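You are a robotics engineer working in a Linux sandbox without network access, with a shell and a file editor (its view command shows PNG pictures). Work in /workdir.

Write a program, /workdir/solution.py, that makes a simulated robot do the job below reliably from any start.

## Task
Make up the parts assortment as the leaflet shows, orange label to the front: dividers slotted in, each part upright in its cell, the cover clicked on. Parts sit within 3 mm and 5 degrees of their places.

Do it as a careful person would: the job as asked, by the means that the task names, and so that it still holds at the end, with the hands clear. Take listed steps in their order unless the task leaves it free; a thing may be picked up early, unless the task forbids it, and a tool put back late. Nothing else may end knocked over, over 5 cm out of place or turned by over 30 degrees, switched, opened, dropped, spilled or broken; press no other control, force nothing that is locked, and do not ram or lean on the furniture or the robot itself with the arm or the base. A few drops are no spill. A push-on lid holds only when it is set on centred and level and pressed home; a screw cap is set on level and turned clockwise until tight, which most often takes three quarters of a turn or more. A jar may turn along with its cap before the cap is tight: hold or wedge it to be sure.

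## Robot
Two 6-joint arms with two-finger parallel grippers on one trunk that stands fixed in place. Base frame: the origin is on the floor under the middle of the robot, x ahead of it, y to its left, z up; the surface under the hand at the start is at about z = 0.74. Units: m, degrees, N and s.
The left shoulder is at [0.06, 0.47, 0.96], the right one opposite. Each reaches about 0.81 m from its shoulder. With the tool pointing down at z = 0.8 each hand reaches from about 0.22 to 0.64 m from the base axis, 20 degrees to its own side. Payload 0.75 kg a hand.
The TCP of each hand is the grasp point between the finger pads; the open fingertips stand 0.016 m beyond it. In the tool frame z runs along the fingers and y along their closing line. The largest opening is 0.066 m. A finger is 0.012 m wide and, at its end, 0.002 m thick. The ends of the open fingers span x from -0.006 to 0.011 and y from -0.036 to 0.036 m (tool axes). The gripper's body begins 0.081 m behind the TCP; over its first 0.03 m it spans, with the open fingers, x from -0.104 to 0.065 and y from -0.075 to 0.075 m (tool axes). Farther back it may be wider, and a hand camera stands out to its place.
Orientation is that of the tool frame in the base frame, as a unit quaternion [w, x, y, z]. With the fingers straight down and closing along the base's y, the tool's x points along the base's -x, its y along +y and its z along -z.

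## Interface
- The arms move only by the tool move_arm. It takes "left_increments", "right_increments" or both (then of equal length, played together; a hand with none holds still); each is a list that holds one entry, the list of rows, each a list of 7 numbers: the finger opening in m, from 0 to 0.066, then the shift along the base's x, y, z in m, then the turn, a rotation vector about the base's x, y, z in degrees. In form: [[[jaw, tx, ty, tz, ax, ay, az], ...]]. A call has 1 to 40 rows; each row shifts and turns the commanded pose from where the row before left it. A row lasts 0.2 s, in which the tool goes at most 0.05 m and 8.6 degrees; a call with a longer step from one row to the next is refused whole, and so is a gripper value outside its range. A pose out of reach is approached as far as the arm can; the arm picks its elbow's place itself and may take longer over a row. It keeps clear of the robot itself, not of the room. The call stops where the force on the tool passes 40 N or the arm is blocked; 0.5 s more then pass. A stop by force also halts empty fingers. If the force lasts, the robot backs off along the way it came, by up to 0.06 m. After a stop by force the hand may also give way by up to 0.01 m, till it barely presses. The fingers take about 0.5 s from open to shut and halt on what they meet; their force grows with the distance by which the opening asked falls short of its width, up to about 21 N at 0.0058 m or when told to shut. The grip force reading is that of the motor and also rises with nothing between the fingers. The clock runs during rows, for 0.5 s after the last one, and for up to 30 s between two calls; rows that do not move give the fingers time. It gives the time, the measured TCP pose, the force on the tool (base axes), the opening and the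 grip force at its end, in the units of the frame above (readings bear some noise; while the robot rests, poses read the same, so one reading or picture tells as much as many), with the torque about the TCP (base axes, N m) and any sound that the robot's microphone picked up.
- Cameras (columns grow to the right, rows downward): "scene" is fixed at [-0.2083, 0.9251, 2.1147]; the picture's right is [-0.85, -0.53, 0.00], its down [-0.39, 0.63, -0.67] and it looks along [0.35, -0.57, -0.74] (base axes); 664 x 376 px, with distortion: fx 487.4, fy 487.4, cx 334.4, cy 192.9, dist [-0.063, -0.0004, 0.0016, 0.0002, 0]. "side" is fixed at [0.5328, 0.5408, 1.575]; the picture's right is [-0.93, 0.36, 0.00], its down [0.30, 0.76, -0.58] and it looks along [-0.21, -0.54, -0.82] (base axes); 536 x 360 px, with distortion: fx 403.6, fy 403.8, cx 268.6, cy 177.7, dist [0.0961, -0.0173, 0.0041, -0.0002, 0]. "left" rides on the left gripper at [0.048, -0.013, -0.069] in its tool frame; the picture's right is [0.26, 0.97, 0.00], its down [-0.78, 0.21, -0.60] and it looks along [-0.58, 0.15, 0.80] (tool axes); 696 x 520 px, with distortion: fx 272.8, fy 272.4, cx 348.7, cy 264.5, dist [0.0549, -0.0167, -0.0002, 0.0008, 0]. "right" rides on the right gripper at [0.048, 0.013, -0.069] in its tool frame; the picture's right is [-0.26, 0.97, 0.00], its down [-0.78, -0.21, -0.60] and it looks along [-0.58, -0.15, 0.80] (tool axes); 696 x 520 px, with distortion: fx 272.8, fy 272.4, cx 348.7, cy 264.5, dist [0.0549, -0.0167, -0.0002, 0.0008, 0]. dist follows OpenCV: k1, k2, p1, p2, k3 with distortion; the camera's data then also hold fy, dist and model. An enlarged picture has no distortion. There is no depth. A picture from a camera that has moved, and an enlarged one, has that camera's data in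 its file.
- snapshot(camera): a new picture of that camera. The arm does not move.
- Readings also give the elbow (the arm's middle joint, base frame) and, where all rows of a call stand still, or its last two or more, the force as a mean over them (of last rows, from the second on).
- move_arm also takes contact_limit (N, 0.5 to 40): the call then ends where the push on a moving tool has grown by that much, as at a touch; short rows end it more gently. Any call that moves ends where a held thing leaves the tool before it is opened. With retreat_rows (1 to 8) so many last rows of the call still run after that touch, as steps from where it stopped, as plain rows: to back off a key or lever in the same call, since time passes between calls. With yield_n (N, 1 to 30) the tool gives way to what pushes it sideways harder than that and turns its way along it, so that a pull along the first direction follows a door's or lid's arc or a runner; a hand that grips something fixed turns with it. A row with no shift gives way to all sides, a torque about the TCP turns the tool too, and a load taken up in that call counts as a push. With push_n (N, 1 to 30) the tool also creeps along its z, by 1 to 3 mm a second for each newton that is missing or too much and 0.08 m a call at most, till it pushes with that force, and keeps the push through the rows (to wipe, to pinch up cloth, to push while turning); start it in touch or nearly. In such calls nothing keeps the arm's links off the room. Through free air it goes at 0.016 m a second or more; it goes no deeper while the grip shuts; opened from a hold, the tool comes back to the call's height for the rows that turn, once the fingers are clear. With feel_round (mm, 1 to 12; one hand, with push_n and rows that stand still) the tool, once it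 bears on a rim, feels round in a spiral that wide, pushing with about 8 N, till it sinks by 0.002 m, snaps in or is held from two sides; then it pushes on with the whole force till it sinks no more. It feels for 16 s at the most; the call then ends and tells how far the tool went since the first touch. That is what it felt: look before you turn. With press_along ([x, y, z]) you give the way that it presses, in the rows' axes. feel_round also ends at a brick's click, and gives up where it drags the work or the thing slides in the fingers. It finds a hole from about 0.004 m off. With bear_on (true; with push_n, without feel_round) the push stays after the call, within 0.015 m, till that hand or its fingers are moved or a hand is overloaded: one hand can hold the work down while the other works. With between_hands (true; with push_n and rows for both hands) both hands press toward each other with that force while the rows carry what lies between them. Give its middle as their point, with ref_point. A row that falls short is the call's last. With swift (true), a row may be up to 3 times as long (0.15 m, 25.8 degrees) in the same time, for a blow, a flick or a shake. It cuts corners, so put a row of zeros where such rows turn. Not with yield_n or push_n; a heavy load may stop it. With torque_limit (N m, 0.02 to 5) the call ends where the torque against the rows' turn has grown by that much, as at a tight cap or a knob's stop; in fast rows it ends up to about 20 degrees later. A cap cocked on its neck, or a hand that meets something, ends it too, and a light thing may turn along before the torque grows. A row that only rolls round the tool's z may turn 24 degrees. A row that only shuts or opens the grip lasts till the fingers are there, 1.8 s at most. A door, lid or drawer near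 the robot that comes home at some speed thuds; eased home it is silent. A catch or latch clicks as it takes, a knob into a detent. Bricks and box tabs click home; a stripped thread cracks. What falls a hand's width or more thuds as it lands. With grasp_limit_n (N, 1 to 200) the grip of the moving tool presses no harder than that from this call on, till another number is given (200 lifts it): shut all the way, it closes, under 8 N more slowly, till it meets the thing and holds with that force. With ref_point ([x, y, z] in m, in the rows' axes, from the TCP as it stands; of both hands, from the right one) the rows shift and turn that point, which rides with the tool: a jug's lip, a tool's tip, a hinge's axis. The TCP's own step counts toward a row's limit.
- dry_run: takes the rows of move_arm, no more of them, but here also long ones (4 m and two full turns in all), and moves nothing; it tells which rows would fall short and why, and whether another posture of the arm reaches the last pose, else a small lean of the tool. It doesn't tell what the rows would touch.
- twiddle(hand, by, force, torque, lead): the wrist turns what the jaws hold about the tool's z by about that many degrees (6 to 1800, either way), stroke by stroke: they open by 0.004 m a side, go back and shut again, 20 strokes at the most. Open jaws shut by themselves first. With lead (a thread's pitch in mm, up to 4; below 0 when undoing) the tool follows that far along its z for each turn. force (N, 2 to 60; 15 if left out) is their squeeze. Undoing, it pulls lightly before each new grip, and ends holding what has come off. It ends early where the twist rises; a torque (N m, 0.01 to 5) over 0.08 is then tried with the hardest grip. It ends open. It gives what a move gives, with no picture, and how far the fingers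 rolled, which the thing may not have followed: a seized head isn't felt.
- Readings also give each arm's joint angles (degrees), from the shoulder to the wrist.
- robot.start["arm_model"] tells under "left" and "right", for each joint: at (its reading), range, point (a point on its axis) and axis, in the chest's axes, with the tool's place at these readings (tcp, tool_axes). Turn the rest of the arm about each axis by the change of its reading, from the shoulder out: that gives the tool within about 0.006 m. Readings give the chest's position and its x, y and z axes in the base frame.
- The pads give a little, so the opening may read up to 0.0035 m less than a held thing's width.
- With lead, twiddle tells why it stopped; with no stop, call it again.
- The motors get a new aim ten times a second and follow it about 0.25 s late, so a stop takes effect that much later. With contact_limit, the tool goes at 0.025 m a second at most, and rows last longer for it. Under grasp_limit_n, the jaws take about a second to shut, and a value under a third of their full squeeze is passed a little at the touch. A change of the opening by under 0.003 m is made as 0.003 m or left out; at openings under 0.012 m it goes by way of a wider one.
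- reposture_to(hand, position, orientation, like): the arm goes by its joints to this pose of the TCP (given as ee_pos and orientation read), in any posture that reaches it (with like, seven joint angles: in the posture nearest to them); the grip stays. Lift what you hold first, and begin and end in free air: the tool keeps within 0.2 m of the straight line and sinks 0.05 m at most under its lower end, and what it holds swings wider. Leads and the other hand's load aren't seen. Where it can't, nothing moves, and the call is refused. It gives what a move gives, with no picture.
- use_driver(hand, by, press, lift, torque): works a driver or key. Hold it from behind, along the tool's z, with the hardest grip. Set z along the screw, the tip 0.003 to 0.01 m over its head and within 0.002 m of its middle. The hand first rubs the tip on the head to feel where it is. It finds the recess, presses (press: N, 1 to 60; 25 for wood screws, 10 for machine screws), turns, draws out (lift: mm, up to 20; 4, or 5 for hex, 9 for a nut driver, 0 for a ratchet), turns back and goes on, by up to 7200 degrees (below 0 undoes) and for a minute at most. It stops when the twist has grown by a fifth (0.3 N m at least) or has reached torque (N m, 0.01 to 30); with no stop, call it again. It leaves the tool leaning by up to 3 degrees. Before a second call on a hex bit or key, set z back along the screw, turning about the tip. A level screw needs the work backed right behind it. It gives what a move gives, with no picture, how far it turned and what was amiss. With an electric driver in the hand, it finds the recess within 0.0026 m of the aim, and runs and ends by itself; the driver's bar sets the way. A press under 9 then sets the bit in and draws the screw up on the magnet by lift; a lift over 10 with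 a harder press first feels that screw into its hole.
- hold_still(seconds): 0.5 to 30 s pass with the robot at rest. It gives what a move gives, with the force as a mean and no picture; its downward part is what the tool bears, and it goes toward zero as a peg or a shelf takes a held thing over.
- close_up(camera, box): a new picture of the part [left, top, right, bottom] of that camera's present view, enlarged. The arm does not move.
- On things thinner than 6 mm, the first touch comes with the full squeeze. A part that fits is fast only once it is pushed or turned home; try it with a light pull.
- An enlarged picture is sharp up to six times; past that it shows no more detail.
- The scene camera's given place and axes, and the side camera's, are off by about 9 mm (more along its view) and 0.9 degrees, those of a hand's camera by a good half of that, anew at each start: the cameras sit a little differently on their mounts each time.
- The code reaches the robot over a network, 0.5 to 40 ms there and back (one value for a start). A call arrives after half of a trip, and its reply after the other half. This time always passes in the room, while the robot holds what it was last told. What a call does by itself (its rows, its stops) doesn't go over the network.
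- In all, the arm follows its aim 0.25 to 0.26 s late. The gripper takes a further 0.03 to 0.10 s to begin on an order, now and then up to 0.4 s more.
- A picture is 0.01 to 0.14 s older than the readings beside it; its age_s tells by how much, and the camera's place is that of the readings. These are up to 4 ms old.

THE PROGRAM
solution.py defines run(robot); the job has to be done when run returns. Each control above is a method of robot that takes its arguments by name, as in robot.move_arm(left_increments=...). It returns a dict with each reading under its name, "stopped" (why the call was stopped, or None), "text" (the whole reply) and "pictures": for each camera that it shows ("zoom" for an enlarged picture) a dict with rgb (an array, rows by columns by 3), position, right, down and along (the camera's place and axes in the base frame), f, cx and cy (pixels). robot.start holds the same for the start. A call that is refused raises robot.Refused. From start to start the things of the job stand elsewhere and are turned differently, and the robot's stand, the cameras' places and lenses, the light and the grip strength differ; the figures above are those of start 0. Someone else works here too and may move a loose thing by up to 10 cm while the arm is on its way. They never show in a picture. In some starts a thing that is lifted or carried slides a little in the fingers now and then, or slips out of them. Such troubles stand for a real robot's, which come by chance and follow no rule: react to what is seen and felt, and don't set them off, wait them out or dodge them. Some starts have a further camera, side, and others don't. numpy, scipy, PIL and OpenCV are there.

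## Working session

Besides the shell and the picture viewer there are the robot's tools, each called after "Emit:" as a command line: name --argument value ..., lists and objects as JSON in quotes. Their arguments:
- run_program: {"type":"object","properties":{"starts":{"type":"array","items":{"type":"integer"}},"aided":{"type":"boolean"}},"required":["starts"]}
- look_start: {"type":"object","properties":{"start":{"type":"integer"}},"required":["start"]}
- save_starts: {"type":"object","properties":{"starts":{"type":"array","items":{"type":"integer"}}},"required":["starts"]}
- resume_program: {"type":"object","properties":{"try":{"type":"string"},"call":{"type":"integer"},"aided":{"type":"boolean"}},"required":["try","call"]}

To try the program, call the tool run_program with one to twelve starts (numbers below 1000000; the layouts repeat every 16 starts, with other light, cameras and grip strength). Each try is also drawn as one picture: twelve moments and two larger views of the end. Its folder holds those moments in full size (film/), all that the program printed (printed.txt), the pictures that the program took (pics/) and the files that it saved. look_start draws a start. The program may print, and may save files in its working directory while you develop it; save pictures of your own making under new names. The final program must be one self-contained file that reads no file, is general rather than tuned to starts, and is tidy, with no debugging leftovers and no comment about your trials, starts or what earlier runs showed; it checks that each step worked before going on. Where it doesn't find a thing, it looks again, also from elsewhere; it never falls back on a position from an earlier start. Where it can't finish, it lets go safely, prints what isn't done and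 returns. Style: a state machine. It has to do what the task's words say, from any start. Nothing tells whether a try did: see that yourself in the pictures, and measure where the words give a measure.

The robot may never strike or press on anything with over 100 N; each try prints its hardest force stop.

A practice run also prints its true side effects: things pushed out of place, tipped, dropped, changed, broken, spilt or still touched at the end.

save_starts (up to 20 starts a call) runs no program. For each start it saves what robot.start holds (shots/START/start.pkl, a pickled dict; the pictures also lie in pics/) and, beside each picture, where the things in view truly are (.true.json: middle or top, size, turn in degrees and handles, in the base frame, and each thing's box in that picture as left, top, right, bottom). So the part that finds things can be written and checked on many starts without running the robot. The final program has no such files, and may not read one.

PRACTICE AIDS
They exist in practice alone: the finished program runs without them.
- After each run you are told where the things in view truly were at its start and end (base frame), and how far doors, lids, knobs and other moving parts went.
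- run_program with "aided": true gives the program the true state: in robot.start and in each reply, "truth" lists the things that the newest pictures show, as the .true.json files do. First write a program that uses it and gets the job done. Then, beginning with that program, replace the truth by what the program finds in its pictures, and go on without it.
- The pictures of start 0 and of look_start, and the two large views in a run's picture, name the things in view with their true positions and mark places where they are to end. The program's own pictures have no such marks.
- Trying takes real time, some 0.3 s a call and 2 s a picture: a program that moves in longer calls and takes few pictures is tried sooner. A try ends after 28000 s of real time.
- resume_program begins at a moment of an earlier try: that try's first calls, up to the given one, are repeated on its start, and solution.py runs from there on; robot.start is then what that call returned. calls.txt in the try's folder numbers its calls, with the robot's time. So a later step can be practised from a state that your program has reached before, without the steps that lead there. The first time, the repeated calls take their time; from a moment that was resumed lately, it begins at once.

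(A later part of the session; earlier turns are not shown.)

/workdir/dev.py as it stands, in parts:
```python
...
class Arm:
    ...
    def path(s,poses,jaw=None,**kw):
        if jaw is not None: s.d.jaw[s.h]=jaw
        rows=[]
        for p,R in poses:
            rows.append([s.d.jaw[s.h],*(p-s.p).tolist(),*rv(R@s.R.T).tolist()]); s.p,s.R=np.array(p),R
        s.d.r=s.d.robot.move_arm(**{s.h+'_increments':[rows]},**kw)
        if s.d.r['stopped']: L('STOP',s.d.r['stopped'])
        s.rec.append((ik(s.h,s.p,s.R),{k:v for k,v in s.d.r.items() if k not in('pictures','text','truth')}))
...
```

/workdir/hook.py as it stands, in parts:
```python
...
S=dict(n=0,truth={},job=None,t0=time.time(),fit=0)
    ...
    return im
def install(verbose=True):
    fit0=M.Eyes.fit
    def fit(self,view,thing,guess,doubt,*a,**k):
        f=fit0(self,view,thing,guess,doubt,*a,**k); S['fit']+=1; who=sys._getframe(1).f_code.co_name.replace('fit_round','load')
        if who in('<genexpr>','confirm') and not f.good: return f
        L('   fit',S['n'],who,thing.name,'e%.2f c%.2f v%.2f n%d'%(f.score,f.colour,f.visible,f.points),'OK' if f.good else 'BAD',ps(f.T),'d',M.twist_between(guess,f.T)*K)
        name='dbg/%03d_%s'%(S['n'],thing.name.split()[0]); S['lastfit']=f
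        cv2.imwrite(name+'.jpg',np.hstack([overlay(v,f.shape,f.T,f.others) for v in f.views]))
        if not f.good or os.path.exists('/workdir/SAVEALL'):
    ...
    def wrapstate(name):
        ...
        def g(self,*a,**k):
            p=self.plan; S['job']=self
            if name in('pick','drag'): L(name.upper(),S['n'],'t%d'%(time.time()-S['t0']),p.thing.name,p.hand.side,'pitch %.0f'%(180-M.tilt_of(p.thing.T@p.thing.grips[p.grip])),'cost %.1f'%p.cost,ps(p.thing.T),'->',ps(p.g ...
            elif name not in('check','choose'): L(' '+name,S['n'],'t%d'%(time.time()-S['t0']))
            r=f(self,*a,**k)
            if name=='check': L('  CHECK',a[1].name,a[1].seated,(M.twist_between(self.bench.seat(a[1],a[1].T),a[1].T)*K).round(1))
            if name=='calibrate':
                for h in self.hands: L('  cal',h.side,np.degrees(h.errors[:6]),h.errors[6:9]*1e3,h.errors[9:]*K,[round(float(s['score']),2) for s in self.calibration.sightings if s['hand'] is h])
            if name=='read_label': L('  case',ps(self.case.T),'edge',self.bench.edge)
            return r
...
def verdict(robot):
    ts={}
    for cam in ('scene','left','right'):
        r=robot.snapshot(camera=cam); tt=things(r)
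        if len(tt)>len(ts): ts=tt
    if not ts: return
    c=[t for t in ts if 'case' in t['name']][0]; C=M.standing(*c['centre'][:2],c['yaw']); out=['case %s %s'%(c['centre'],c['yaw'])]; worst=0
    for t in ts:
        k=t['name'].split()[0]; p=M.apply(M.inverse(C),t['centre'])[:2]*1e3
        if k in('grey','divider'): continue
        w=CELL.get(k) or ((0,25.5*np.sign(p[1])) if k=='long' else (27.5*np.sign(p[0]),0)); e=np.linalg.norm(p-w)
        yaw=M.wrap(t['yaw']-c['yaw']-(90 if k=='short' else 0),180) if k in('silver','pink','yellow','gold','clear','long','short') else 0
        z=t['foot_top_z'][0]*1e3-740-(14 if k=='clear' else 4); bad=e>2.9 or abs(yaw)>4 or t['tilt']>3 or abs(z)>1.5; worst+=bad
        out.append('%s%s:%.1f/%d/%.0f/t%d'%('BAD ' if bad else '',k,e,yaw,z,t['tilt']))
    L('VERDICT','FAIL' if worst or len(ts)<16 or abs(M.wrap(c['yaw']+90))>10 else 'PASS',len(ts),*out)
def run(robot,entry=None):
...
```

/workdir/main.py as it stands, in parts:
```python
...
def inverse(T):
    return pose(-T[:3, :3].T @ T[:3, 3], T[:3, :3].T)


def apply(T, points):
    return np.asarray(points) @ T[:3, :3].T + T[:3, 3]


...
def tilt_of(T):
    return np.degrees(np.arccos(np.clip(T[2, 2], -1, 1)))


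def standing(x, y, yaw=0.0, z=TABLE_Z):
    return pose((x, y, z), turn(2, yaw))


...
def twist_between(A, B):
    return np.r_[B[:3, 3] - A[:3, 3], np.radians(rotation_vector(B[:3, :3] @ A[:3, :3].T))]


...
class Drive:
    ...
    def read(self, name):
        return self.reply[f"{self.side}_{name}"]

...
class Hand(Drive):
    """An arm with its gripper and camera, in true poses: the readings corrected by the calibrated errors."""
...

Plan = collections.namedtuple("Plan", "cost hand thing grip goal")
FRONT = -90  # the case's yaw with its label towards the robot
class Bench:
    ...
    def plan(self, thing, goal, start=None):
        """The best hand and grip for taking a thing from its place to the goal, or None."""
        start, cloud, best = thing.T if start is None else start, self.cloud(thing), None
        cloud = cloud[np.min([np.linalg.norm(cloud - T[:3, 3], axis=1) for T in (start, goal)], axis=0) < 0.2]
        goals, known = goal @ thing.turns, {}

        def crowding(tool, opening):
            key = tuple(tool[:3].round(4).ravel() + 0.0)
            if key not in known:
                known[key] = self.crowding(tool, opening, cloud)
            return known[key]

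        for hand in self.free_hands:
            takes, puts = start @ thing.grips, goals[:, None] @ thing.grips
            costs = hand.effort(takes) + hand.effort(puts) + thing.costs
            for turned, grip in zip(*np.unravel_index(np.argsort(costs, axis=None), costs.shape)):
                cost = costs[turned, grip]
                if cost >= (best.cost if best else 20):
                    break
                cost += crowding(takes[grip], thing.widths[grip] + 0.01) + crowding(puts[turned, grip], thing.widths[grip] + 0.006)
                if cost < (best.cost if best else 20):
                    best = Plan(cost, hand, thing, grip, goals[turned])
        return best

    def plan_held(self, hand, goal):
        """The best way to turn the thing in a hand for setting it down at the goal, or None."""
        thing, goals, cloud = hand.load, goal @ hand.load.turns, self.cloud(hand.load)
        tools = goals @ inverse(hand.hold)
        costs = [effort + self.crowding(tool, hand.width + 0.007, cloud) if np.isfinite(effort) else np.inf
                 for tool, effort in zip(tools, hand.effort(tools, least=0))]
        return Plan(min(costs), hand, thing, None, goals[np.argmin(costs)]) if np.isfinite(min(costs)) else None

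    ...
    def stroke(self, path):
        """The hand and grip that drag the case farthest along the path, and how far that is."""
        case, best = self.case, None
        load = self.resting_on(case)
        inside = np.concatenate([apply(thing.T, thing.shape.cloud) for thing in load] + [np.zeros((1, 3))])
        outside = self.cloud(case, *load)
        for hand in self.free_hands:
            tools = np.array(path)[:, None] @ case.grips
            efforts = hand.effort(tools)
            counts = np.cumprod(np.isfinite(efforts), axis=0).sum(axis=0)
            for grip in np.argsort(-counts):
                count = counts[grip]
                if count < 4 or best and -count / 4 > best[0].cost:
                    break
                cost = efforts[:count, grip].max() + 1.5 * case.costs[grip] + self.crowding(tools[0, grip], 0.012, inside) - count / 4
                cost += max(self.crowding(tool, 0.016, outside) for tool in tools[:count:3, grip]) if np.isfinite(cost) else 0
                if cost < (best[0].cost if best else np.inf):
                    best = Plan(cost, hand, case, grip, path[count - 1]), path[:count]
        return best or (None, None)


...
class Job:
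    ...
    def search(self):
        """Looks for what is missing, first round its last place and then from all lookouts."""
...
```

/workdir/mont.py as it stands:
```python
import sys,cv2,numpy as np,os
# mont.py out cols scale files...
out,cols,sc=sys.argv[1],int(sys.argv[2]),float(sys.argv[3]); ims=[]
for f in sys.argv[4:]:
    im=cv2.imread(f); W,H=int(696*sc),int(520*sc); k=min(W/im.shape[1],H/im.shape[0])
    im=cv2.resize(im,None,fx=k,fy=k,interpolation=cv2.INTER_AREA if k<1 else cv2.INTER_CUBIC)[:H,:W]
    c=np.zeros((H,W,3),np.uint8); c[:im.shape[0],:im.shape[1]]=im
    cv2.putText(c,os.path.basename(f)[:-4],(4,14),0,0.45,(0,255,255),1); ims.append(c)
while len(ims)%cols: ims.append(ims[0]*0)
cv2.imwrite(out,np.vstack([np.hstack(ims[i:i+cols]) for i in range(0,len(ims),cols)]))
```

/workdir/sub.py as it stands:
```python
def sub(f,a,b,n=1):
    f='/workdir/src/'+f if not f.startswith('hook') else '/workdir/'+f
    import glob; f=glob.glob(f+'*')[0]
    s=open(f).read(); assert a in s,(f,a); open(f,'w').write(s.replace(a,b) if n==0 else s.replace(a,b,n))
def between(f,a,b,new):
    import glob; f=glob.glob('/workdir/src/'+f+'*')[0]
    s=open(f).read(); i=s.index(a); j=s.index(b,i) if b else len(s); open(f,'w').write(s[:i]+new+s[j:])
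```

```bash
cd /workdir; cat lg.sh; grep -n "" runs/027_start5/log.txt | awk '/PICK.*cream/{f=1} f{print; n++} n>32{exit}' | cut -c1-220
```

```text
#!/bin/sh
# lg.sh run pattern-start [n]
sed -n "/$2/,\$p" runs/$1/log.txt | cut -c1-175 | sed 's/^ *//; s/ divider//; s/measure_load/load/; s/measure //; s/<genexpr>/conf/; s/  */ /g; s/ v[01]\.[0-9]*//' | awk '{k=$1 $2 $3; if ($1=="fit" && k==last) next; last=k; print}' | grep -v "${4:-XXXX}" | head -${3:-40}
421:PICK 475 t728 cream rheostat left pitch 35 cost 6.0 (725.9 262.7 -1.0 y-1.6 t0.3) -> (456.0 340.0 0.0 y90.0 t0.0)
422:   fit 477 measure cream rheostat e0.77 c0.77 v1.00 n244 OK (725.9 266.0 -0.3 y-1.6 t0.2) d [-0.01  3.21 -0.25  0.21  0.1  -0.  ]
423:   fit 479 measure cream rheostat e0.70 c0.79 v1.00 n228 OK (725.8 265.6 0.2 y-1.6 t0.3) d [-0.12 -0.39  0.22  0.33 -0.01  0.  ]
424:   settle 481 True [-0.6 0.4 1.8|0.1] [-0.1 0.8 2.2|0.1] [-0.6 -0.2 1.2|-0.2]
425:   jaw 482 0.0 -> 36.5 moved [-0.4   0.03 -0.4 ]
426:   settle 484 True [0.0 0.0 35.0|0.0] [2.8 -0.5 4.2|0.3] [-2.0 1.0 -2.2|-0.3]
427:   fit 485 load cream rheostat e0.64 c0.61 v1.00 n216 OK (727.8 264.4 37.8 y-1.0 t0.2) d [-0.26 -0.28  0.3   0.09  0.2   0.28]
428:   fit 485 load cream rheostat e0.64 c0.61 v1.00 n217 OK (727.8 264.4 37.8 y-0.9 t0.2) d [-0.27 -0.28  0.3   0.08  0.21  0.38]
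429: carry 485 t743
430:   fit 487 load cream rheostat e0.73 c0.78 v1.00 n225 OK (457.0 337.3 18.1 y90.1 t1.1) d [-1.09  0.14 -0.45  0.33 -0.03  0.52]
431:   fit 487 load cream rheostat e0.73 c0.78 v1.00 n225 OK (457.0 337.4 18.0 y90.2 t1.0) d [-1.08  0.2  -0.48  0.51 -0.07  0.67]
432:   line 489 None miss [ 0.89  0.33 -2.03  0.17 -0.27  0.16] F [-7.6, 3.9, 6.9] w 0.0365
433:   jaw 491 50.5 -> 50.4 moved [ 0.11 -0.39 -0.09]
434:   fit 493 measure cream rheostat e0.83 c0.86 v1.00 n252 OK (454.8 339.3 0.1 y90.0 t0.3) d [-1.2  -0.66  0.14 -0.24  0.22  0.  ]
435:PICK 493 t755 cream rheostat left pitch 0 cost 2.2 (454.8 339.3 0.1 y90.0 t0.3) -> (302.2 14.8 5.0 y59.9 t0.2)
436:   fit 495 measure cream rheostat e0.81 c0.81 v1.00 n215 OK (456.2 339.1 -0.3 y90.0 t0.2) d [ 1.42 -0.26 -0.32  0.02 -0.16  0.  ]
437:   fit 497 measure cream rheostat e0.82 c0.68 v1.00 n196 OK (456.5 338.6 -0.4 y90.0 t0.1) d [ 0.31 -0.47 -0.39 -0.08 -0.09 -0.  ]
438:   settle 497 True [1.2 -0.3 1.0|0.6]
439:   jaw 498 0.0 -> 36.5 moved [-0.1   0.02  0.1 ]
440:   settle 499 True [0.0 0.0 35.0|0.0] [0.9 -0.3 -0.8|-0.0]
441:   fit 500 load cream rheostat e0.79 c0.57 v1.00 n203 OK (455.7 338.8 35.1 y90.1 t0.7) d [ 0.16 -0.2  -0.39  0.19  0.56  0.1 ]
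442:   fit 500 load cream rheostat e0.78 c0.56 v1.00 n215 OK (455.7 338.8 35.1 y92.2 t0.8) d [ 0.14 -0.21 -0.37  0.16  0.63  2.23]
443: carry 500 t765
444:   fit 502 load cream rheostat e0.51 c0.34 v1.00 n225 OK (299.2 17.2 49.3 y-44.9 t0.8) d [-0.3  -0.87 -0.15 -0.02 -0.74  0.25]
445:   fit 502 load cream rheostat e0.53 c0.34 v1.00 n227 OK (299.3 17.1 49.3 y-43.6 t0.9) d [-0.23 -0.93 -0.22 -0.05 -0.89  1.57]
446:   fit 503 measure case e0.86 c0.38 v0.17 n373 OK (352.0 13.8 1.0 y-90.1 t0.2) d [-1.27 -0.93  0.95 -0.17 -0.13  0.01]
447: lower 503 t774
448:   settle 505 True [1.9 -2.9 -4.0|-0.2] [-2.4 -1.5 1.1|-0.2] [-0.1 -0.8 -0.7|0.2]
449:   fit 507 measure case e0.85 c0.35 v0.10 n253 OK (351.7 13.6 0.8 y-90.1 t0.4) d [-0.3  -0.17  0.76 -0.39 -0.22  0.  ]
450:   fit 508 load cream rheostat e0.62 c0.19 v1.00 n204 BAD (299.4 14.0 8.3 y-45.2 t1.9) d [-1.48 -0.59 -0.17 -0.7   1.9  -0.41]
451:   fit 508 load cream rheostat e0.63 c0.18 v1.00 n191 BAD (299.9 14.2 8.6 y-48.6 t1.7) d [-1.03 -0.43  0.19 -0.87  1.51 -3.83]
452:   fit 508 load cream rheostat e0.64 c0.19 v1.00 n204 BAD (299.3 13.7 8.1 y-47.3 t2.5) d [-10.59  -5.96  -1.38 -13.02  24.33  -2.51]
453:   fit 508 load cream rheostat e0.62 c0.19 v1.00 n203 BAD (299.3 13.9 8.2 y-47.2 t2.2) d [  6.88   4.04  -3.56  10.86 -19.91  -2.38]
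```

```bash
cd /workdir; cat src/40_arm.py; ls runs
```

```text
# ------------------------------------------------------------------------------------------------ arm

UPPER_ARM, FOREARM, HAND = np.array([0.06, 0.0, 0.3]), 0.3, 0.2
JOINT_AXES = (2, 1, 1, 0, 1, 0)
JOINT_LOW, JOINT_HIGH = np.array([-124, -64, 24, -114, 15, -169]), np.array([124, 70, 169, 114, 122, 169])
TOOL_ON_WRIST = pose((HAND, 0, 0), turn(1, 90))
OPEN = 0.066


class Chain:
    """The kinematics of one arm: waist, shoulder, elbow, forearm roll, wrist pitch and wrist roll."""

    def __init__(self, shoulder):
        self.shoulder = np.array(shoulder, float)

    def frames(self, joints):
        links = (self.shoulder, (0, 0, 0), UPPER_ARM, (FOREARM, 0, 0), (0, 0, 0), (0, 0, 0))
        frames = [np.eye(4)]
        for link, axis, angle in zip(links, JOINT_AXES, joints - (0, 0, 90, 0, 0, 0)):
            frames.append(frames[-1] @ pose(link, turn(axis, angle)))
        return frames[1:]

    def forward(self, joints):
        return self.frames(joints)[-1] @ TOOL_ON_WRIST

    def solve(self, tool):
        """The joints for a tool pose or an array of them, elbow up; a pose too far away gives a straight elbow."""
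        hand = tool @ inverse(TOOL_ON_WRIST)
        x, y, z = np.moveaxis(hand[..., :3, 3] - self.shoulder, -1, 0)
        upper, kink = np.linalg.norm(UPPER_ARM), np.arctan2(UPPER_ARM[0], UPPER_ARM[2])
        bend = np.arccos(np.clip((x * x + y * y + z * z - upper ** 2 - FOREARM ** 2) / (2 * upper * FOREARM), -1, 1))
        lean = np.arctan2(np.hypot(x, y), z) - np.arctan2(FOREARM * np.sin(bend), upper + FOREARM * np.cos(bend))
        arm = np.degrees(np.stack([np.arctan2(y, x), lean - kink, bend + kink], axis=-1))
        forearm = Rotation.from_euler("ZY", (arm @ [[1, 0], [0, 1], [0, 1]] - (0, 90)).reshape(-1, 2), degrees=True)
        M = forearm.inv().as_matrix().reshape(hand[..., :3, :3].shape) @ hand[..., :3, :3]
        wrist = [np.arctan2(M[..., 1, 0], -M[..., 2, 0]), np.arccos(np.clip(M[..., 0, 0], -1, 1)),
                 np.arctan2(M[..., 0, 1], M[..., 0, 2])]
        return np.concatenate([arm, np.degrees(np.stack(wrist, axis=-1))], axis=-1)


class Drive:
    """Moves one arm's joints to wanted readings, making up for their sag and friction."""

    def __init__(self, robot, side):
        self.robot, self.side, self.reply = robot, side, robot.start
        self.chain = Chain((0.06, 0.47 if side == "left" else -0.47, 0.96))
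        self.sag = np.array([0.0, -1.1, -0.45, 0.0, -0.2, 0.0])
        self.play = np.array([0.27, 0.75, 0.4, 0.2, 0.2, 0.2])
        self.way, self.jaw, self.snapped = np.zeros(6), OPEN, False
        self.reply = robot.reposture_to(hand=side, position=self.read("ee_pos"), orientation=self.read("orientation"),
                                        like=self.read("joint angles"))
        self.command = self.tool_reading(robot.start)

    def read(self, name):
        return self.reply[f"{self.side}_{name}"]

    def tool_reading(self, reply):
        w, x, y, z = reply[self.side + "_orientation"]
        return pose(reply[self.side + "_ee_pos"], Rotation.from_quat([x, y, z, w]).as_matrix())

    @property
    def joints(self):
        return self.chain.solve(self.tool_reading(self.reply))

    def send(self, commands, **options):
        """Plays commanded poses as rows. Returns why they were cut short, or None."""
        rows = []
        for command in commands:
            step = twist_between(self.command, command)
            step[3:] = np.degrees(step[3:])
            count = int(max(np.linalg.norm(step[:3]) / 0.048, np.linalg.norm(step[3:]) / 8.4)) + 1
            rows += [[float(self.jaw), *(step / count).tolist()]] * count
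            self.command = command
        for first in range(0, len(rows), 40):
            self.reply = self.robot.move_arm(**{self.side + "_increments": [rows[first:first + 40]]}, **options)
            self.snapped |= "heard: snap" in self.reply["text"]
            stopped = self.reply["stopped"] or ("out of reach" if "out of reach" in self.reply["text"] else None)
            if stopped:
                self.command = self.tool_reading(self.reply)
                return stopped
        return None

    def follow(self, path, free=True, **options):
        """Leads the joints through a path. In free air the lag that is left teaches sag and play."""
        start = self.joints
        last, aim, active, commands = start.copy(), self.chain.solve(self.command), np.zeros(6, bool), []
        for joints in path:
            moving = np.abs(joints - last) > (0.04, 0.04, 0.06, 0.15, 0.15, 0.12)
            self.way[moving], last[moving] = np.sign(joints - last)[moving], joints[moving]
            active |= moving
            aim = np.where(active, joints + self.sag + self.way * self.play, aim)
            commands.append(self.chain.forward(aim))
        if free:
            commands += [commands[-1]] * 2 + [self.chain.forward(aim - 0.8 * active * self.way * self.play * (1, 1, 1, 0, 0, 0))]
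        stopped = self.send(commands, **options)
        if free and not stopped:
            miss = np.clip(path[-1] - self.joints, -1.5, 1.5) * active
            self.sag += 0.45 * miss
            self.play[:3] += 0.06 * (miss * self.way)[:3]
        return stopped

    def relax(self):
        """Takes the push off the joints where they stand."""
        return self.send([self.chain.forward(self.joints + self.sag)] * 2)

    def set_jaw(self, opening, rows=2, **options):
        self.jaw = float(np.clip(opening, 0.0, OPEN))
        return self.send([self.command] * rows, **options)
002_start1
003_start0
004_start0
005_start0
006_start0
007_start10
008_start6
009_start6
010_start6
011_start10
012_start3
013_start3
014_start3
014_start9
015_start11
015_start3
016_start12
016_start13
016_start2
016_start4
016_start5
016_start6
016_start7
016_start9
017_start2
017_start3
018_start12
018_start2
018_start3
018_start9
019_start2
019_start9
020_start2
020_start9
021_start2
021_start3
021_start8
021_start9
022_start3
023_start2
023_start3
023_start8
024_start3
024_start8
025_start2
025_start3
025_start9
026_start12
026_start3
026_start6
027_start0
027_start1
027_start4
027_start5
027_start6
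027_start7
```

```bash
cd /workdir; grep -n "" runs/027_start5/log.txt | sed -n 454,475p | cut -c1-200; ls runs/027_start5/dbg | grep -E '^(50|51)'; ls runs/027_start5; ls runs/027_start5/pics | head -3
```

```text
454:   fit 508 load cream rheostat e0.30 c0.14 v0.99 n172 BAD (319.4 23.6 13.8 y-45.9 t50.1) d [ 1.91 -0.31 -0.95 -0.2  -0.1  -1.14]
455:   fit 508 load cream rheostat e0.52 c0.15 v1.00 n209 BAD (297.7 13.2 8.3 y-47.0 t9.0) d [ 11.73   6.94 -10.67  18.29 -36.74  -1.5 ]
456:   settle 509 True [0.1 -0.7 -3.3|0.1] [0.1 0.4 -1.1|0.3]
457: release 509 t784
458:   jaw 511 45.5 -> 45.6 moved [-0.69  0.7  -0.15]
459:   fit 513 measure case e0.87 c0.44 v0.20 n472 OK (351.7 14.1 1.0 y-90.0 t0.2) d [ 0.08  0.56  0.96 -0.2  -0.08  0.03]
460:   fit 514 measure cream rheostat e0.72 c0.72 v1.00 n221 OK (302.8 12.1 4.8 y-45.0 t0.4) d [ 2.06 -2.12 -0.09 -0.17  0.18  0.  ]
461:  CHECK cream rheostat False [ 2.1 -2.1 -0.1 -0.2  0.2  0. ]
462: give_up 514 t1044
463:END 515 calls 267 fits 1061s real 291s cpu the cream rheostat can't be reached
464:VERDICT FAIL 16 case [0.345, 0.021, 0.752] -90.0 long:0.5/0/0/t0 long:1.1/0/0/t0 short:0.5/0/0/t0 short:0.5/1/0/t1 silver:1.4/1/0/t0 red:0.0/0/0/t0 yellow:2.2/0/0/t0 green:1.4/0/0/t0 copper:1.0/0/
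500_cream.jpg
502_cream.jpg
503_case.jpg
507_case.jpg
508_cream.jpg
508_cream.pkl
513_case.jpg
514_cream.jpg
calls.txt
dbg
film
film.png
log.txt
pics
printed.txt
solution.py
000_left.json
000_left.png
000_right.json
```

```bash
cd /workdir; python3 mont.py my/m.png 2 1.0 runs/027_start5/dbg/502_cream.jpg runs/027_start5/dbg/507_case.jpg runs/027_start5/dbg/508_cream.jpg runs/027_start5/dbg/514_cream.jpg; ls runs/027_start5/pics | tail -8; tail -12 runs/027_start5/calls.txt | cut -c1-200
```

```text
562_zoom.json
562_zoom.png
564_scene.json
564_scene.png
565_left.json
565_left.png
566_right.json
566_right.png
507 698.9 s snapshot
508 699.1 s close_up
509 701.9 s move_arm
510 702.8 s move_arm
511 703.9 s move_arm
512 705.6 s move_arm
513 705.6 s snapshot
514 705.9 s close_up
515 741.4 s move_arm
516 741.4 s snapshot
517 741.4 s snapshot
518 741.4 s snapshot
```

View /workdir/my/m.png

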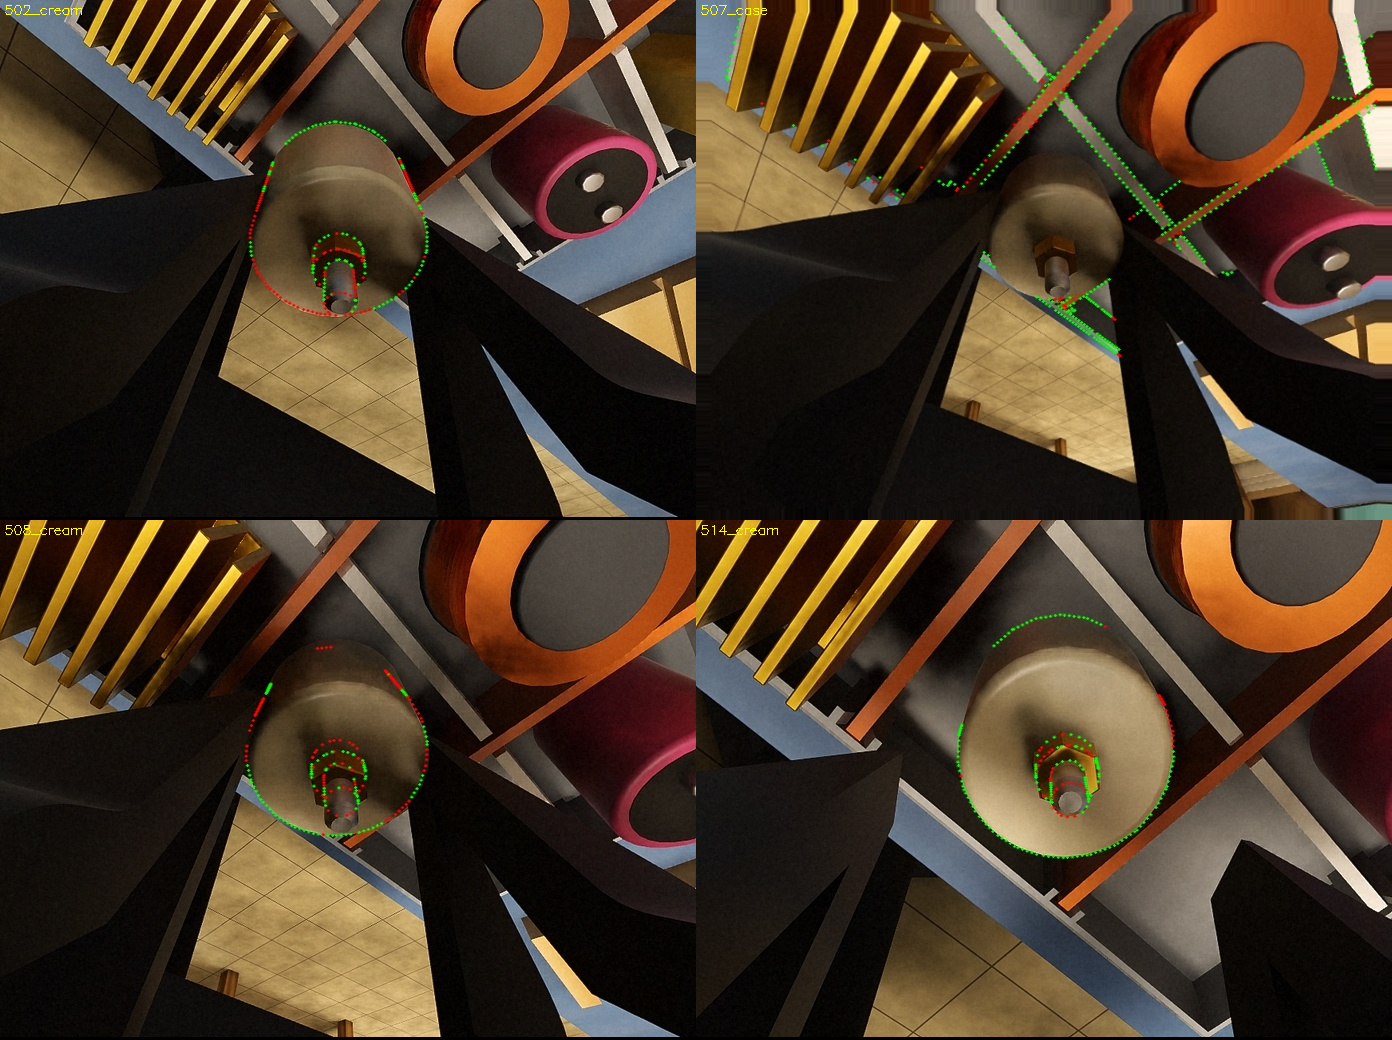

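```bash
cd /workdir; cat > t30.py <<'E'
import re,sys,glob,numpy as np
for d in sys.argv[1:]:
    L=open(d+'/log.txt').read().split('\n'); print(d)
    v=[l for l in L if l.startswith('VERDICT')]; V=dict(re.findall(r'(\w+):([\d.]+)/',v[0])) if v else {}
    cur=None; rows={}
    for l in L:
        if l.startswith('PICK'): w=l.split(); cur=w[3]; pitch=re.search(r'pitch (\d+)',l).group(1); hand=w[5][0]; ds=[]
        m=re.match(r'\s+fit (\d+) load (\w+).* e([\d.]+) c([\d.]+).*(OK|BAD).* d \[(.*)\]',l)
        if m and (not ds or ds[-1][0]!=m.group(1)): ds.append((m.group(1),m.group(3),np.array(m.group(6).split(),float)))
        m=re.match(r'\s+settle (\d+) (\w+) .*\[([^\[]*)\|[^\[]*\]$',l)
        if m: last=m.group(3)
        m=re.match(r'\s+jaw .*moved \[(.*)\]',l)
        if m: jaw=np.array(m.group(1).split(),float)
        m=re.match(r'\s+CHECK (\w+) (\w+) (\w+) \[(.*)\]',l)
        if m and m.group(2)!='divider':
            e=np.array(m.group(4).split(),float)
            if cur==m.group(1):
                print('  %-7s %s p%-2s'%(cur,hand,pitch),' '.join('%s(%4.1f %4.1f)'%(a[1][1:],*a[2][:2]) for a in ds[-3:]),'| set %-15s jaw %4.1f %4.1f | chk %4.1f %4.1f %4.1f'%(last,*jaw[:2],*e[:3]),'=%.1f'%np.hypot(*e[:2]),'true',V.get(cur if cur!='black' else 'fluted')); cur=None
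            else: print('     insp %-7s %4.1f %4.1f %4.1f =%.1f'%(m.group(1),*e[:3],np.hypot(*e[:2])),'true',V.get(m.group(1) if m.group(1)!='black' else 'fluted'))
E
python3 t30.py runs/027_start{0,4,5,6,7}
```

```text
runs/027_start0
  yellow  l p21 .79(-0.7  0.7) .74(-1.4 -0.8) .72(-0.4 -0.1) | set 0.0 0.1 0.3     jaw  0.7 -0.8 | chk  2.1 -2.5 -1.1 =3.3 true 2.1
  yellow  r p0  .75( 0.8 -0.8) .79( 0.1  0.1) .79( 1.1  0.3) | set -0.2 0.2 1.1    jaw  0.6 -0.2 | chk -0.8 -0.7 -2.0 =1.1 true 2.1
  red     l p7  .85(-0.7  0.3) .85(-0.6  0.4) .81( 0.3  0.2) | set -0.3 0.3 -0.0   jaw  0.3 -0.6 | chk -1.9  1.7  1.0 =2.5 true 1.1
  red     r p8  .83( 0.7 -0.0) .84( 0.2  0.1) .82( 0.4  1.0) | set -0.3 -0.6 -1.0  jaw -0.8 -1.3 | chk -0.1 -0.5  0.7 =0.5 true 1.1
  silver  l p14 .77(-0.7  0.2) .73(-1.6 -0.4) .58( 0.3 -0.6) | set 0.2 0.4 -0.2    jaw  0.1  0.3 | chk  0.5 -0.1 -1.7 =0.5 true 0.1
  pink    l p14 .84( 0.0 -1.1) .82(-0.2  0.6) .76( 0.2 -0.2) | set 0.6 0.2 -0.7    jaw  0.2  0.0 | chk -1.2  0.2 -0.6 =1.2 true 1.0
  copper  r p1  .77( 0.6 -0.1) .80(-0.0 -0.0) .80(-0.5  0.7) | set 0.1 -0.6 0.3    jaw  0.0  0.6 | chk -0.2  0.5  0.2 =0.5 true 0.0
  green   l p28 .67( 0.1 -0.4) .70(-0.2  0.6) .52(-0.4  0.3) | set 0.7 0.2 0.4     jaw  0.3 -0.8 | chk -0.8 -0.8 -0.3 =1.1 true 1.4
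  cream   l p0  .80(-1.2  0.8) .58(-0.2  0.3) .70( 0.3 -0.7) | set -0.1 -0.7 0.7   jaw -0.4 -0.6 | chk -0.4  0.8  1.7 =0.9 true 1.1
  black   l p7  .64(-0.7  0.0) .60(-0.0 -0.0) .55(-0.4 -0.1) | set 1.0 2.7 -0.2    jaw  0.4  0.9 | chk -0.4 -3.3 -0.2 =3.3 true 1.5
  black   r p0  .60( 0.5  0.5) .69( 1.3  0.1) .64( 0.2  0.1) | set -0.3 -0.5 -0.2  jaw -0.3 -0.1 | chk  0.7  0.9 -0.3 =1.1 true 1.5
     insp yellow  -0.9 -0.6 -2.6 =1.1 true 2.1
     insp red     -0.4 -0.5  0.8 =0.6 true 1.1
     insp silver   0.6 -0.3 -1.8 =0.7 true 0.1
     insp pink    -1.2  0.2 -0.7 =1.2 true 1.0
     insp copper  -0.6 -0.6  0.8 =0.8 true 0.0
     insp green   -0.9 -0.5 -0.3 =1.0 true 1.4
     insp cream    0.1  1.3  1.2 =1.3 true 1.1
     insp black    0.6  0.9 -0.2 =1.1 true 1.5
runs/027_start4
  yellow  l p21 .73( 0.4  0.5) .77( 1.3  0.4) .78(-0.2 -0.3) | set -0.2 0.6 0.7    jaw -0.3 -0.2 | chk  0.4 -0.5 -0.7 =0.6 true 0.0
  red     l p7  .82( 1.5  0.4) .76(-0.0  0.4) .74( 0.4 -0.2) | set 0.7 -1.1 0.4    jaw  0.1 -1.3 | chk -0.1  0.7  0.5 =0.7 true 1.4
  silver  l p0  .82(-0.9  1.4) .72( 0.1  0.2) .63(-0.2  0.4) | set -0.1 0.5 0.5    jaw  0.6 -0.5 | chk  0.7  0.3 -1.6 =0.8 true 1.0
  pink    l p14 .83(-0.0  0.9) .82( 0.1  0.1) .75(-0.2  0.2) | set 0.3 0.7 0.1     jaw -0.2 -0.1 | chk -0.4 -0.8 -0.5 =0.9 true 1.4
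  copper  r p0  .81(-0.1  0.6) .79( 0.0 -0.2) .82(-0.1  0.5) | set 0.3 -0.4 0.6    jaw -0.1 -0.1 | chk -0.1  1.3  0.4 =1.3 true 1.0
  green   l p0  .82( 0.3  0.2) .69( 0.9 -0.0) .58(-0.7  0.6) | set -0.1 0.7 0.2    jaw -0.9  1.6 | chk  0.8 -0.4 -1.2 =0.9 true 1.0
  cream   l p0  .73(-0.7  0.7) .58(-0.3  0.7) .61( 0.5 -0.6) | set -0.1 0.0 -0.1   jaw  0.1  0.2 | chk  0.3 -0.1  0.4 =0.3 true 1.0
  black   l p7  .66( 1.6 -0.0) .63(-0.1 -0.1) .57(-0.0  0.0) | set 0.8 -0.2 -0.2   jaw  0.6 -0.3 | chk  0.5 -2.1 -1.1 =2.2 true 1.0
  black   r p0  .63( 0.5  0.3) .68(-1.6  0.4) .64(-0.1  0.1) | set -0.2 -0.2 -0.3  jaw -0.0 -0.1 | chk -0.0 -0.3 -0.7 =0.3 true 1.0
     insp yellow   0.7 -0.7 -0.8 =1.0 true 0.0
     insp red     -1.1  1.1  0.9 =1.6 true 1.4
     insp silver   1.0  0.6 -2.1 =1.2 true 1.0
     insp pink    -0.2 -1.0 -0.9 =1.0 true 1.4
     insp copper  -0.4  0.9 -0.0 =1.0 true 1.0
     insp green    1.0 -1.4 -1.2 =1.7 true 1.0
     insp cream   -0.1  0.6  0.8 =0.6 true 1.0
     insp black    0.3  0.4 -0.9 =0.5 true 1.0
runs/027_start5
  yellow  l p14 .74( 0.0  0.6) .81(-1.0 -1.1) .79(-0.1  0.1) | set -0.4 -0.7 -1.3  jaw  0.2 -0.5 | chk  2.6  1.5 -0.9 =3.0 true 2.2
  yellow  r p7  .87( 0.5 -0.8) .72( 0.0  0.8) .72(-0.2 -0.2) | set -0.5 -0.9 -1.0  jaw -0.2  0.2 | chk  1.1  2.1 -0.5 =2.4 true 2.2
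  yellow  r p0  .74( 1.2 -0.3) .72( 0.3  0.0) .76(-0.5 -0.3) | set 0.4 0.3 0.7     jaw  0.2  0.6 | chk -1.0 -0.4 -1.9 =1.1 true 2.2
  red     l p8  .86(-0.2 -0.2) .85( 0.1 -0.6) .83( 0.0  0.1) | set -0.2 -0.7 0.1   jaw -0.3  0.4 | chk  0.7  0.5  0.6 =0.9 true 0.0
  silver  l p0  .78(-0.4 -0.1) .70(-1.0  0.2) .56(-0.3 -0.4) | set 0.4 -0.7 0.1    jaw  0.1 -0.3 | chk -0.6  1.3 -0.6 =1.4 true 1.4
  pink    l p7  .88(-0.1 -0.2) .84(-0.2 -0.7) .83( 0.1 -0.1) | set 0.3 -0.6 0.1    jaw  0.3 -0.0 | chk -0.6  1.4  0.1 =1.5 true 1.0
  copper  l p1  .84( 0.8 -0.6) .84(-0.1 -0.3) .88( 0.6 -0.4) | set -0.0 0.2 -0.2   jaw  0.2 -0.3 | chk -0.8  0.2  0.4 =0.8 true 1.0
  green   l p0  .84(-0.3  0.2) .67( 0.5 -0.1) .59(-0.3  0.0) | set 0.8 -0.3 0.8    jaw  0.3 -0.0 | chk -0.4 -0.3 -1.1 =0.5 true 1.4
  cream   l p0  .79( 0.2 -0.2) .51(-0.3 -0.9) .62(-1.5 -0.6) | set 0.1 0.4 -1.1    jaw -0.7  0.7 | chk  2.1 -2.1 -0.1 =3.0 true 3.6
runs/027_start6
  yellow  l p21 .80( 0.5 -0.1) .76(-0.8  0.5) .75(-0.5  0.1) | set 0.5 0.2 -0.2    jaw -1.2 -0.6 | chk  0.6 -0.9  0.1 =1.1 true 0.1
  red     r p14 .80( 0.5 -0.1) .77( 0.2 -0.0) .75( 0.7 -0.3) | set -0.4 -0.4 -0.3  jaw  0.1  0.2 | chk -0.0  0.2  0.4 =0.2 true 1.3
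  silver  r p35 .73( 0.0 -0.5) .63(-0.3 -0.3) .57(-0.2 -0.8) | set 0.6 0.4 0.3     jaw  0.4  1.4 | chk -0.3  1.0 -1.6 =1.0 true 2.1
  pink    l p7  .89(-0.3 -0.5) .77(-1.1  0.5) .75( 0.7  0.1) | set -0.8 0.2 0.1    jaw  0.2 -0.2 | chk  1.2 -1.5 -0.6 =1.9 true 1.4
  copper  l p1  .87(-0.1 -0.2) .84( 0.4 -0.6) .79( 0.2 -0.3) | set 0.5 -0.5 0.0    jaw -0.5  0.6 | chk  0.2 -0.2 -0.0 =0.3 true 0.0
  green   l p0  .85(-0.1 -0.2) .61(-0.5  0.1) .53( 0.1  0.0) | set -0.3 0.2 0.6    jaw -0.6  1.3 | chk  0.4 -0.7 -1.9 =0.8 true 0.0
  cream   l p0  .76(-0.7  0.1) .54(-0.0  0.1) .59( 0.2 -0.0) | set 0.3 -0.1 -0.8   jaw -0.0  0.1 | chk -0.4 -1.4  1.0 =1.5 true 1.3
  black   l p14 .68( 0.0 -0.3) .59(-0.4  0.1) .50( 1.2 -0.3) | set 0.5 -0.3 -0.8   jaw  0.5 -0.4 | chk -1.6  0.0 -0.4 =1.6 true 3.0
     insp yellow   1.3 -1.5  0.5 =2.0 true 0.1
     insp red     -0.2  0.3  0.7 =0.4 true 1.3
     insp silver  -0.2  1.4 -1.7 =1.4 true 2.1
     insp pink     0.7 -0.8 -0.4 =1.1 true 1.4
     insp copper   0.2 -0.5  0.5 =0.5 true 0.0
     insp green    0.1 -0.4 -1.7 =0.4 true 0.0
     insp cream   -1.0 -0.3  1.7 =1.0 true 1.3
     insp black   -2.0  0.8 -0.2 =2.2 true 3.0
runs/027_start7
  yellow  l p28 .79(-0.2 -0.1) .76( 0.0  0.5) .76( 0.1  0.0) | set -0.6 0.5 -0.0   jaw -0.5  0.4 | chk  1.4 -1.3 -1.0 =1.9 true 2.0
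  red     l p14 .74(-0.2  0.9) .68( 0.2  0.1) .67(-0.3 -0.1) | set -0.2 0.5 0.6    jaw  0.3 -0.3 | chk -0.4 -1.5 -0.1 =1.6 true 1.4
  silver  l p35 .56( 0.1  0.3) .57( 0.2 -0.1) .55( 0.1  0.8) | set -0.3 0.2 0.8    jaw -0.2  0.1 | chk -0.1 -0.5 -1.9 =0.5 true 1.0
  pink    l p21 .80( 0.0 -1.2) .75( 0.1  0.3) .75( 0.2 -0.3) | set 0.6 -0.3 0.1    jaw -0.8  0.0 | chk  0.2 -1.4 -0.7 =1.4 true 1.0
  copper  l p8  .73( 1.0 -0.5) .73( 0.0 -0.1) .74(-0.1  0.1) | set 0.8 -0.2 0.6    jaw  0.0 -0.0 | chk -0.3 -0.0  0.2 =0.3 true 1.0
  green   l p0  .82(-0.7  0.7) .72( 0.1 -0.3) .61( 0.5 -0.6) | set -0.2 0.6 0.7    jaw  0.4 -0.6 | chk  0.2 -0.5 -1.3 =0.5 true 1.0
  cream   l p0  .68( 0.1  0.1) .60(-0.1 -0.2) .65( 0.2  0.5) | set 0.5 -0.8 0.3    jaw  0.5 -0.0 | chk -0.7  1.2  0.6 =1.4 true 1.0
  black   l p14 .61( 1.0  0.4) .59(-0.3  0.6) .49( 0.1 -0.6) | set -0.5 -0.0 -0.6  jaw -0.1  0.4 | chk  0.2 -0.3  0.6 =0.4 true 1.0
     insp yellow   1.6 -0.9 -0.7 =1.8 true 2.0
     insp red     -0.2 -1.5 -0.0 =1.5 true 1.4
     insp silver   0.4 -0.3 -1.9 =0.5 true 1.0
     insp pink     0.2 -0.6 -0.8 =0.6 true 1.0
     insp copper  -0.7  0.1  0.6 =0.7 true 1.0
     insp green   -0.1 -0.2 -1.4 =0.2 true 1.0
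     insp cream   -0.7  1.6  0.9 =1.7 true 1.0
     insp black    0.2 -0.2  0.6 =0.3 true 1.0
```

```bash
cd /workdir; cat sol_hook.py; cat ex3.py; sed -n '/^def spread/,/^$/p;/^def near/,/^$/p;/^def spread_in/,/^$/p' src/10_geometry.py src/30_vision.py; sed -n '/^class Fit/,$p' src/30_vision.py
```

```text
import sys; sys.path.insert(0,'/workdir')
from hook import run
import hook
from hook import M,L,np
def entry(robot):
    job=M.Job(robot); rl=job.read_label
    def read_label():
        r=rl()
        job.bench.steps=[job.bench.cover]; job.inspected=True
        return r
    job.read_label=read_label
    job.run()
def run(robot): hook.run(robot,entry)
def spread(shift=0.0, tilt=0.0, slide=0.0, spin=0.0):
    """Covariance of a twist: shift (m) and tilt (degrees) on all axes, more slide and spin on the table."""
    flat, about_z = np.hypot(shift, slide), np.hypot(tilt, spin)
    return np.diag(np.r_[flat, flat, shift, np.radians([tilt, tilt, about_z])] ** 2)

def spread_in(T, shifts, turns):
def spread_in(T, shifts, turns):
    """Covariance of a twist with these deviations along and about the axes of T."""
    """Covariance of a twist with these deviations along and about the axes of T."""
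    axes = block_diag(T[:3, :3], T[:3, :3])
    axes = block_diag(T[:3, :3], T[:3, :3])
    return axes @ np.diag(np.r_[shifts, np.radians(turns)] ** 2) @ axes.T
    return axes @ np.diag(np.r_[shifts, np.radians(turns)] ** 2) @ axes.T


def near(across, upward, lever=0.0):
    """A test of whether a twist is small; its turn about z counts as a shift at the end of the lever."""
    return lambda miss: np.linalg.norm(miss[:2]) + lever * abs(miss[5]) < across and abs(miss[2]) < upward

class Fit:
    """The pose of a shape that best explains the edges in views taken from one place.

    The guess may be wrong by a twist of covariance `spread`. `score` is the share of the expected edges
    that were found, `weight` the inverse covariance of the measured pose.
    """

    def __init__(self, views, shape, guess, spread, others=(), enough=0.85):
        self.views, self.shape, self.guess, self.others = views, shape, guess, list(others)
        self.root = np.linalg.cholesky(spread + 1e-10 * np.eye(6))
        self.random = np.random.default_rng(0)
        self.T, self.score, self.weight, self.points = guess, 0.0, np.zeros((6, 6)), 0
        starts = self.starts(spread)
        for start, reach in starts + [(None, 22), (None, 14)] * bool(starts):
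            T, score, weight, points = self.refine(self.T if start is None else start, reach)
            if score > self.score:
                self.T, self.score, self.weight, self.points = T, score, weight, points
            if score > enough:
                break

    def starts(self, spread):
        """Poses to refine, with how many pixels their edges may be off: the guess, shifted to its best matches."""
        outline = Outline(self.views[0], self.shape, self.guess, self.others, 200)
        if len(outline.points) < 15:
            return []
        view, middle, J = outline.view, outline.points.mean(axis=0), outline.jacobian()
        motion = np.c_[np.eye(3), -np.cross(np.eye(3), middle - self.guess[:3, 3])]
        gain = (view.pixels(middle + 1e-4 * np.eye(3)) - view.pixels(middle)).T / 1e-4 @ motion
        scatter = gain @ spread @ gain.T
        far = min(2.5 * np.sqrt(np.linalg.eigvalsh(scatter)[-1]), 0.45 * view.size[1])
        follow = spread @ gain.T @ np.linalg.inv(scatter + np.eye(2))
        rest = spread if far < 12 else spread - follow @ gain @ spread
        reach = int(np.clip(3.5 * np.sqrt(np.sum(J @ rest * J) / len(J)), 10, 48))
        if far < 12:
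            return [(self.guess, reach)]
        starts = []
        for shift in outline.best_shifts(far, 3):
            T = self.guess
            for _ in range(3):
                seen = view.pixels(apply(T @ inverse(self.guess), middle)) - view.pixels(middle)
                T = moved(T, follow @ (shift - seen))
            starts.append((T, reach))
        return starts

    def refine(self, T, reach):
        for stage in [r for r in (reach, reach * 2 // 3, reach // 3) if r > 7] + [7, 4]:
            outlines = [Outline(view, self.shape, T, self.others, 200 if stage > 7 else 500) for view in self.views]
            outlines = [outline for outline in outlines if len(outline.points)]
            if sum(len(outline.points) for outline in outlines) < 15:
                return T, 0.0, None, 0
            jacobian = np.concatenate([outline.jacobian() for outline in outlines])
            place, strength = map(np.concatenate, zip(*(outline.candidates(stage) for outline in outlines)))
            twist, found = self.align(T, jacobian, place, strength, stage)
            T = moved(T, twist)
        return T, found.mean(), min(1.0, 60 / len(found)) * (jacobian.T * found) @ jacobian, len(found)

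    def align(self, T, jacobian, place, strength, reach):
        """The twist that puts most points on a candidate edge, annealed from many random beginnings."""
        J, tries = jacobian @ self.root, 1 if reach <= 4 else 2 * reach
        so_far = np.linalg.solve(self.root, twist_between(self.guess, T))
        scatter = np.linalg.inv(J.T @ J / len(J) / (0.25 * reach) ** 2 + np.eye(6))
        u = self.random.standard_normal((tries, 6)) @ np.linalg.cholesky(scatter).T
        u[0] = 0
        finest = max(0.8, reach / 20)
        products = (J[:, :, None] * J[:, None]).reshape(-1, 36)
        for width in np.geomspace(0.3 * reach, finest, 8):
            miss = (place - (u @ J.T)[..., None]).astype(np.float32)
            pull = strength * np.exp(-0.5 * (miss / np.float32(width)) ** 2)
            pull *= strength.max(axis=1)[:, None] / (pull.sum(axis=2, keepdims=True) + 0.1)
            trust = min(1.0, 60 / len(J)) / max(width / 2, 1.0) ** 2
            normal = trust * (pull.sum(axis=2) @ products).reshape(-1, 6, 6) + np.eye(6)
            u = u + np.linalg.solve(normal, (trust * (pull * miss).sum(axis=2) @ J - u - so_far)[..., None])[..., 0]
        found = (strength * np.exp(-0.5 * ((place - (u @ J.T)[..., None]) / (2 * finest)) ** 2)).max(axis=2)
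        best = np.argmax(found.mean(axis=1) - 0.004 * np.sum((u + so_far) ** 2, axis=1))
        return self.root @ u[best], found[best]
```

```bash
cd /workdir; cat > e1.py <<'E'
from sub import *
# dev hook: saved states, relax log, verdict
sub('hook.py',"""            if name in('pick','drag'):""","""            if name=='choose': save(self)
            if name in('pick','drag','adjust'):""")
sub('hook.py',"""'pitch %.0f'%(180-M.tilt_of(p.thing.T@p.thing.grips[p.grip]))""","""'pitch %.0f'%(180-M.tilt_of(p.thing.T@p.grip))""")
sub('hook.py',"""def install(verbose=True):""","""def save(job):
    import zlib
    os.makedirs('state',exist_ok=True); robots=[h.robot for h in job.hands]; cal=job.calibration; own=vars(job).pop('find_case',None)
    job.calibration=None
    for h in job.hands: h.robot=None
    try: open('state/%03d.z'%S['n'],'wb').write(zlib.compress(pickle.dumps(job),1))
    finally:
        job.calibration=cal
        for h,r in zip(job.hands,robots): h.robot=r
def restore(robot,path):
    import zlib
    job=pickle.loads(zlib.decompress(open(path,'rb').read())); S['n']=int(os.path.basename(path)[:3]); S['job']=job
    for h in job.hands: h.robot=robot
    job.find_case=job.choose
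    return job
def install(verbose=True):
    rx0=M.Hand.relax
    def relax(self):
        T=self.tool; r=rx0(self); L('   relax',S['n'],'moved',(M.twist_between(T,self.tool)*K)[:3]); return r
    M.Hand.relax=relax""")
sub('hook.py',"""(14 if k=='clear' else 4)""","""(12 if k=='clear' else 4)""")
sub('hook.py',"""out.append('%s%s:%.1f/%d/%.0f/t%d'%('BAD ' if bad else '',k,e,yaw,z,t['tilt']))""","""out.append('%s%s:%.1f'%('BAD ' if bad else '',k,e)+('/%d/%.0f/t%d'%(yaw,z,t['tilt']) if bad else '')); S.setdefault('err',[]).append((k,*(M.apply(M.inverse(M.standing(0,0,-c['yaw'],0)),np.r_[p-w,0])[:2]).round(1).tolist()))""")
sub('hook.py',"""len(ts),*out)""","""len(ts),*out); L('ERR',S['err'])""")
# plans carry the grip itself
sub('60','''"cost hand thing grip goal"''','''"cost hand thing grip width goal"''')
sub('60',"Plan(cost, hand, thing, grip, goals[turned])","Plan(cost, hand, thing, thing.grips[grip], thing.widths[grip], goals[turned])")
sub('60',"Plan(min(costs), hand, thing, None, goals[np.argmin(costs)]) if np.isfinite(min(costs)) else None",
 "Plan(min(costs), hand, thing, inverse(hand.hold), hand.width, goals[np.argmin(costs)]) if np.isfinite(min(costs)) else None")
sub('60',"Plan(cost, hand, case, grip, path[count - 1])","Plan(cost, hand, case, case.grips[grip], case.widths[grip], path[count - 1])")
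E
python3 e1.py; grep -n "= self.plan$" src/80_job.py; grep -n "viewpoint" src/*.py
```

```text
171:        _, hand, thing, index, _ = self.plan
218:        _, hand, thing, index, goal = self.plan
245:        _, hand, thing, _, goal = self.plan
267:        _, hand, thing, _, goal = self.plan
279:        _, hand, thing, _, goal = self.plan
290:        _, hand, thing, _, goal = self.plan
334:        _, hand, thing, _, goal = self.plan
src/20_models.py:92:        self.viewpoint = None  # the hand that checked it in its place, and that hand's pose in the thing's frame
src/80_job.py:336:        thing.T, thing.base, thing.viewpoint = goal, self.case, (hand, inverse(goal) @ hand.tool)
src/80_job.py:355:                hand, viewpoint = thing.viewpoint
src/80_job.py:356:                self.go(hand, lifted(thing.T @ viewpoint, 0.01))
```

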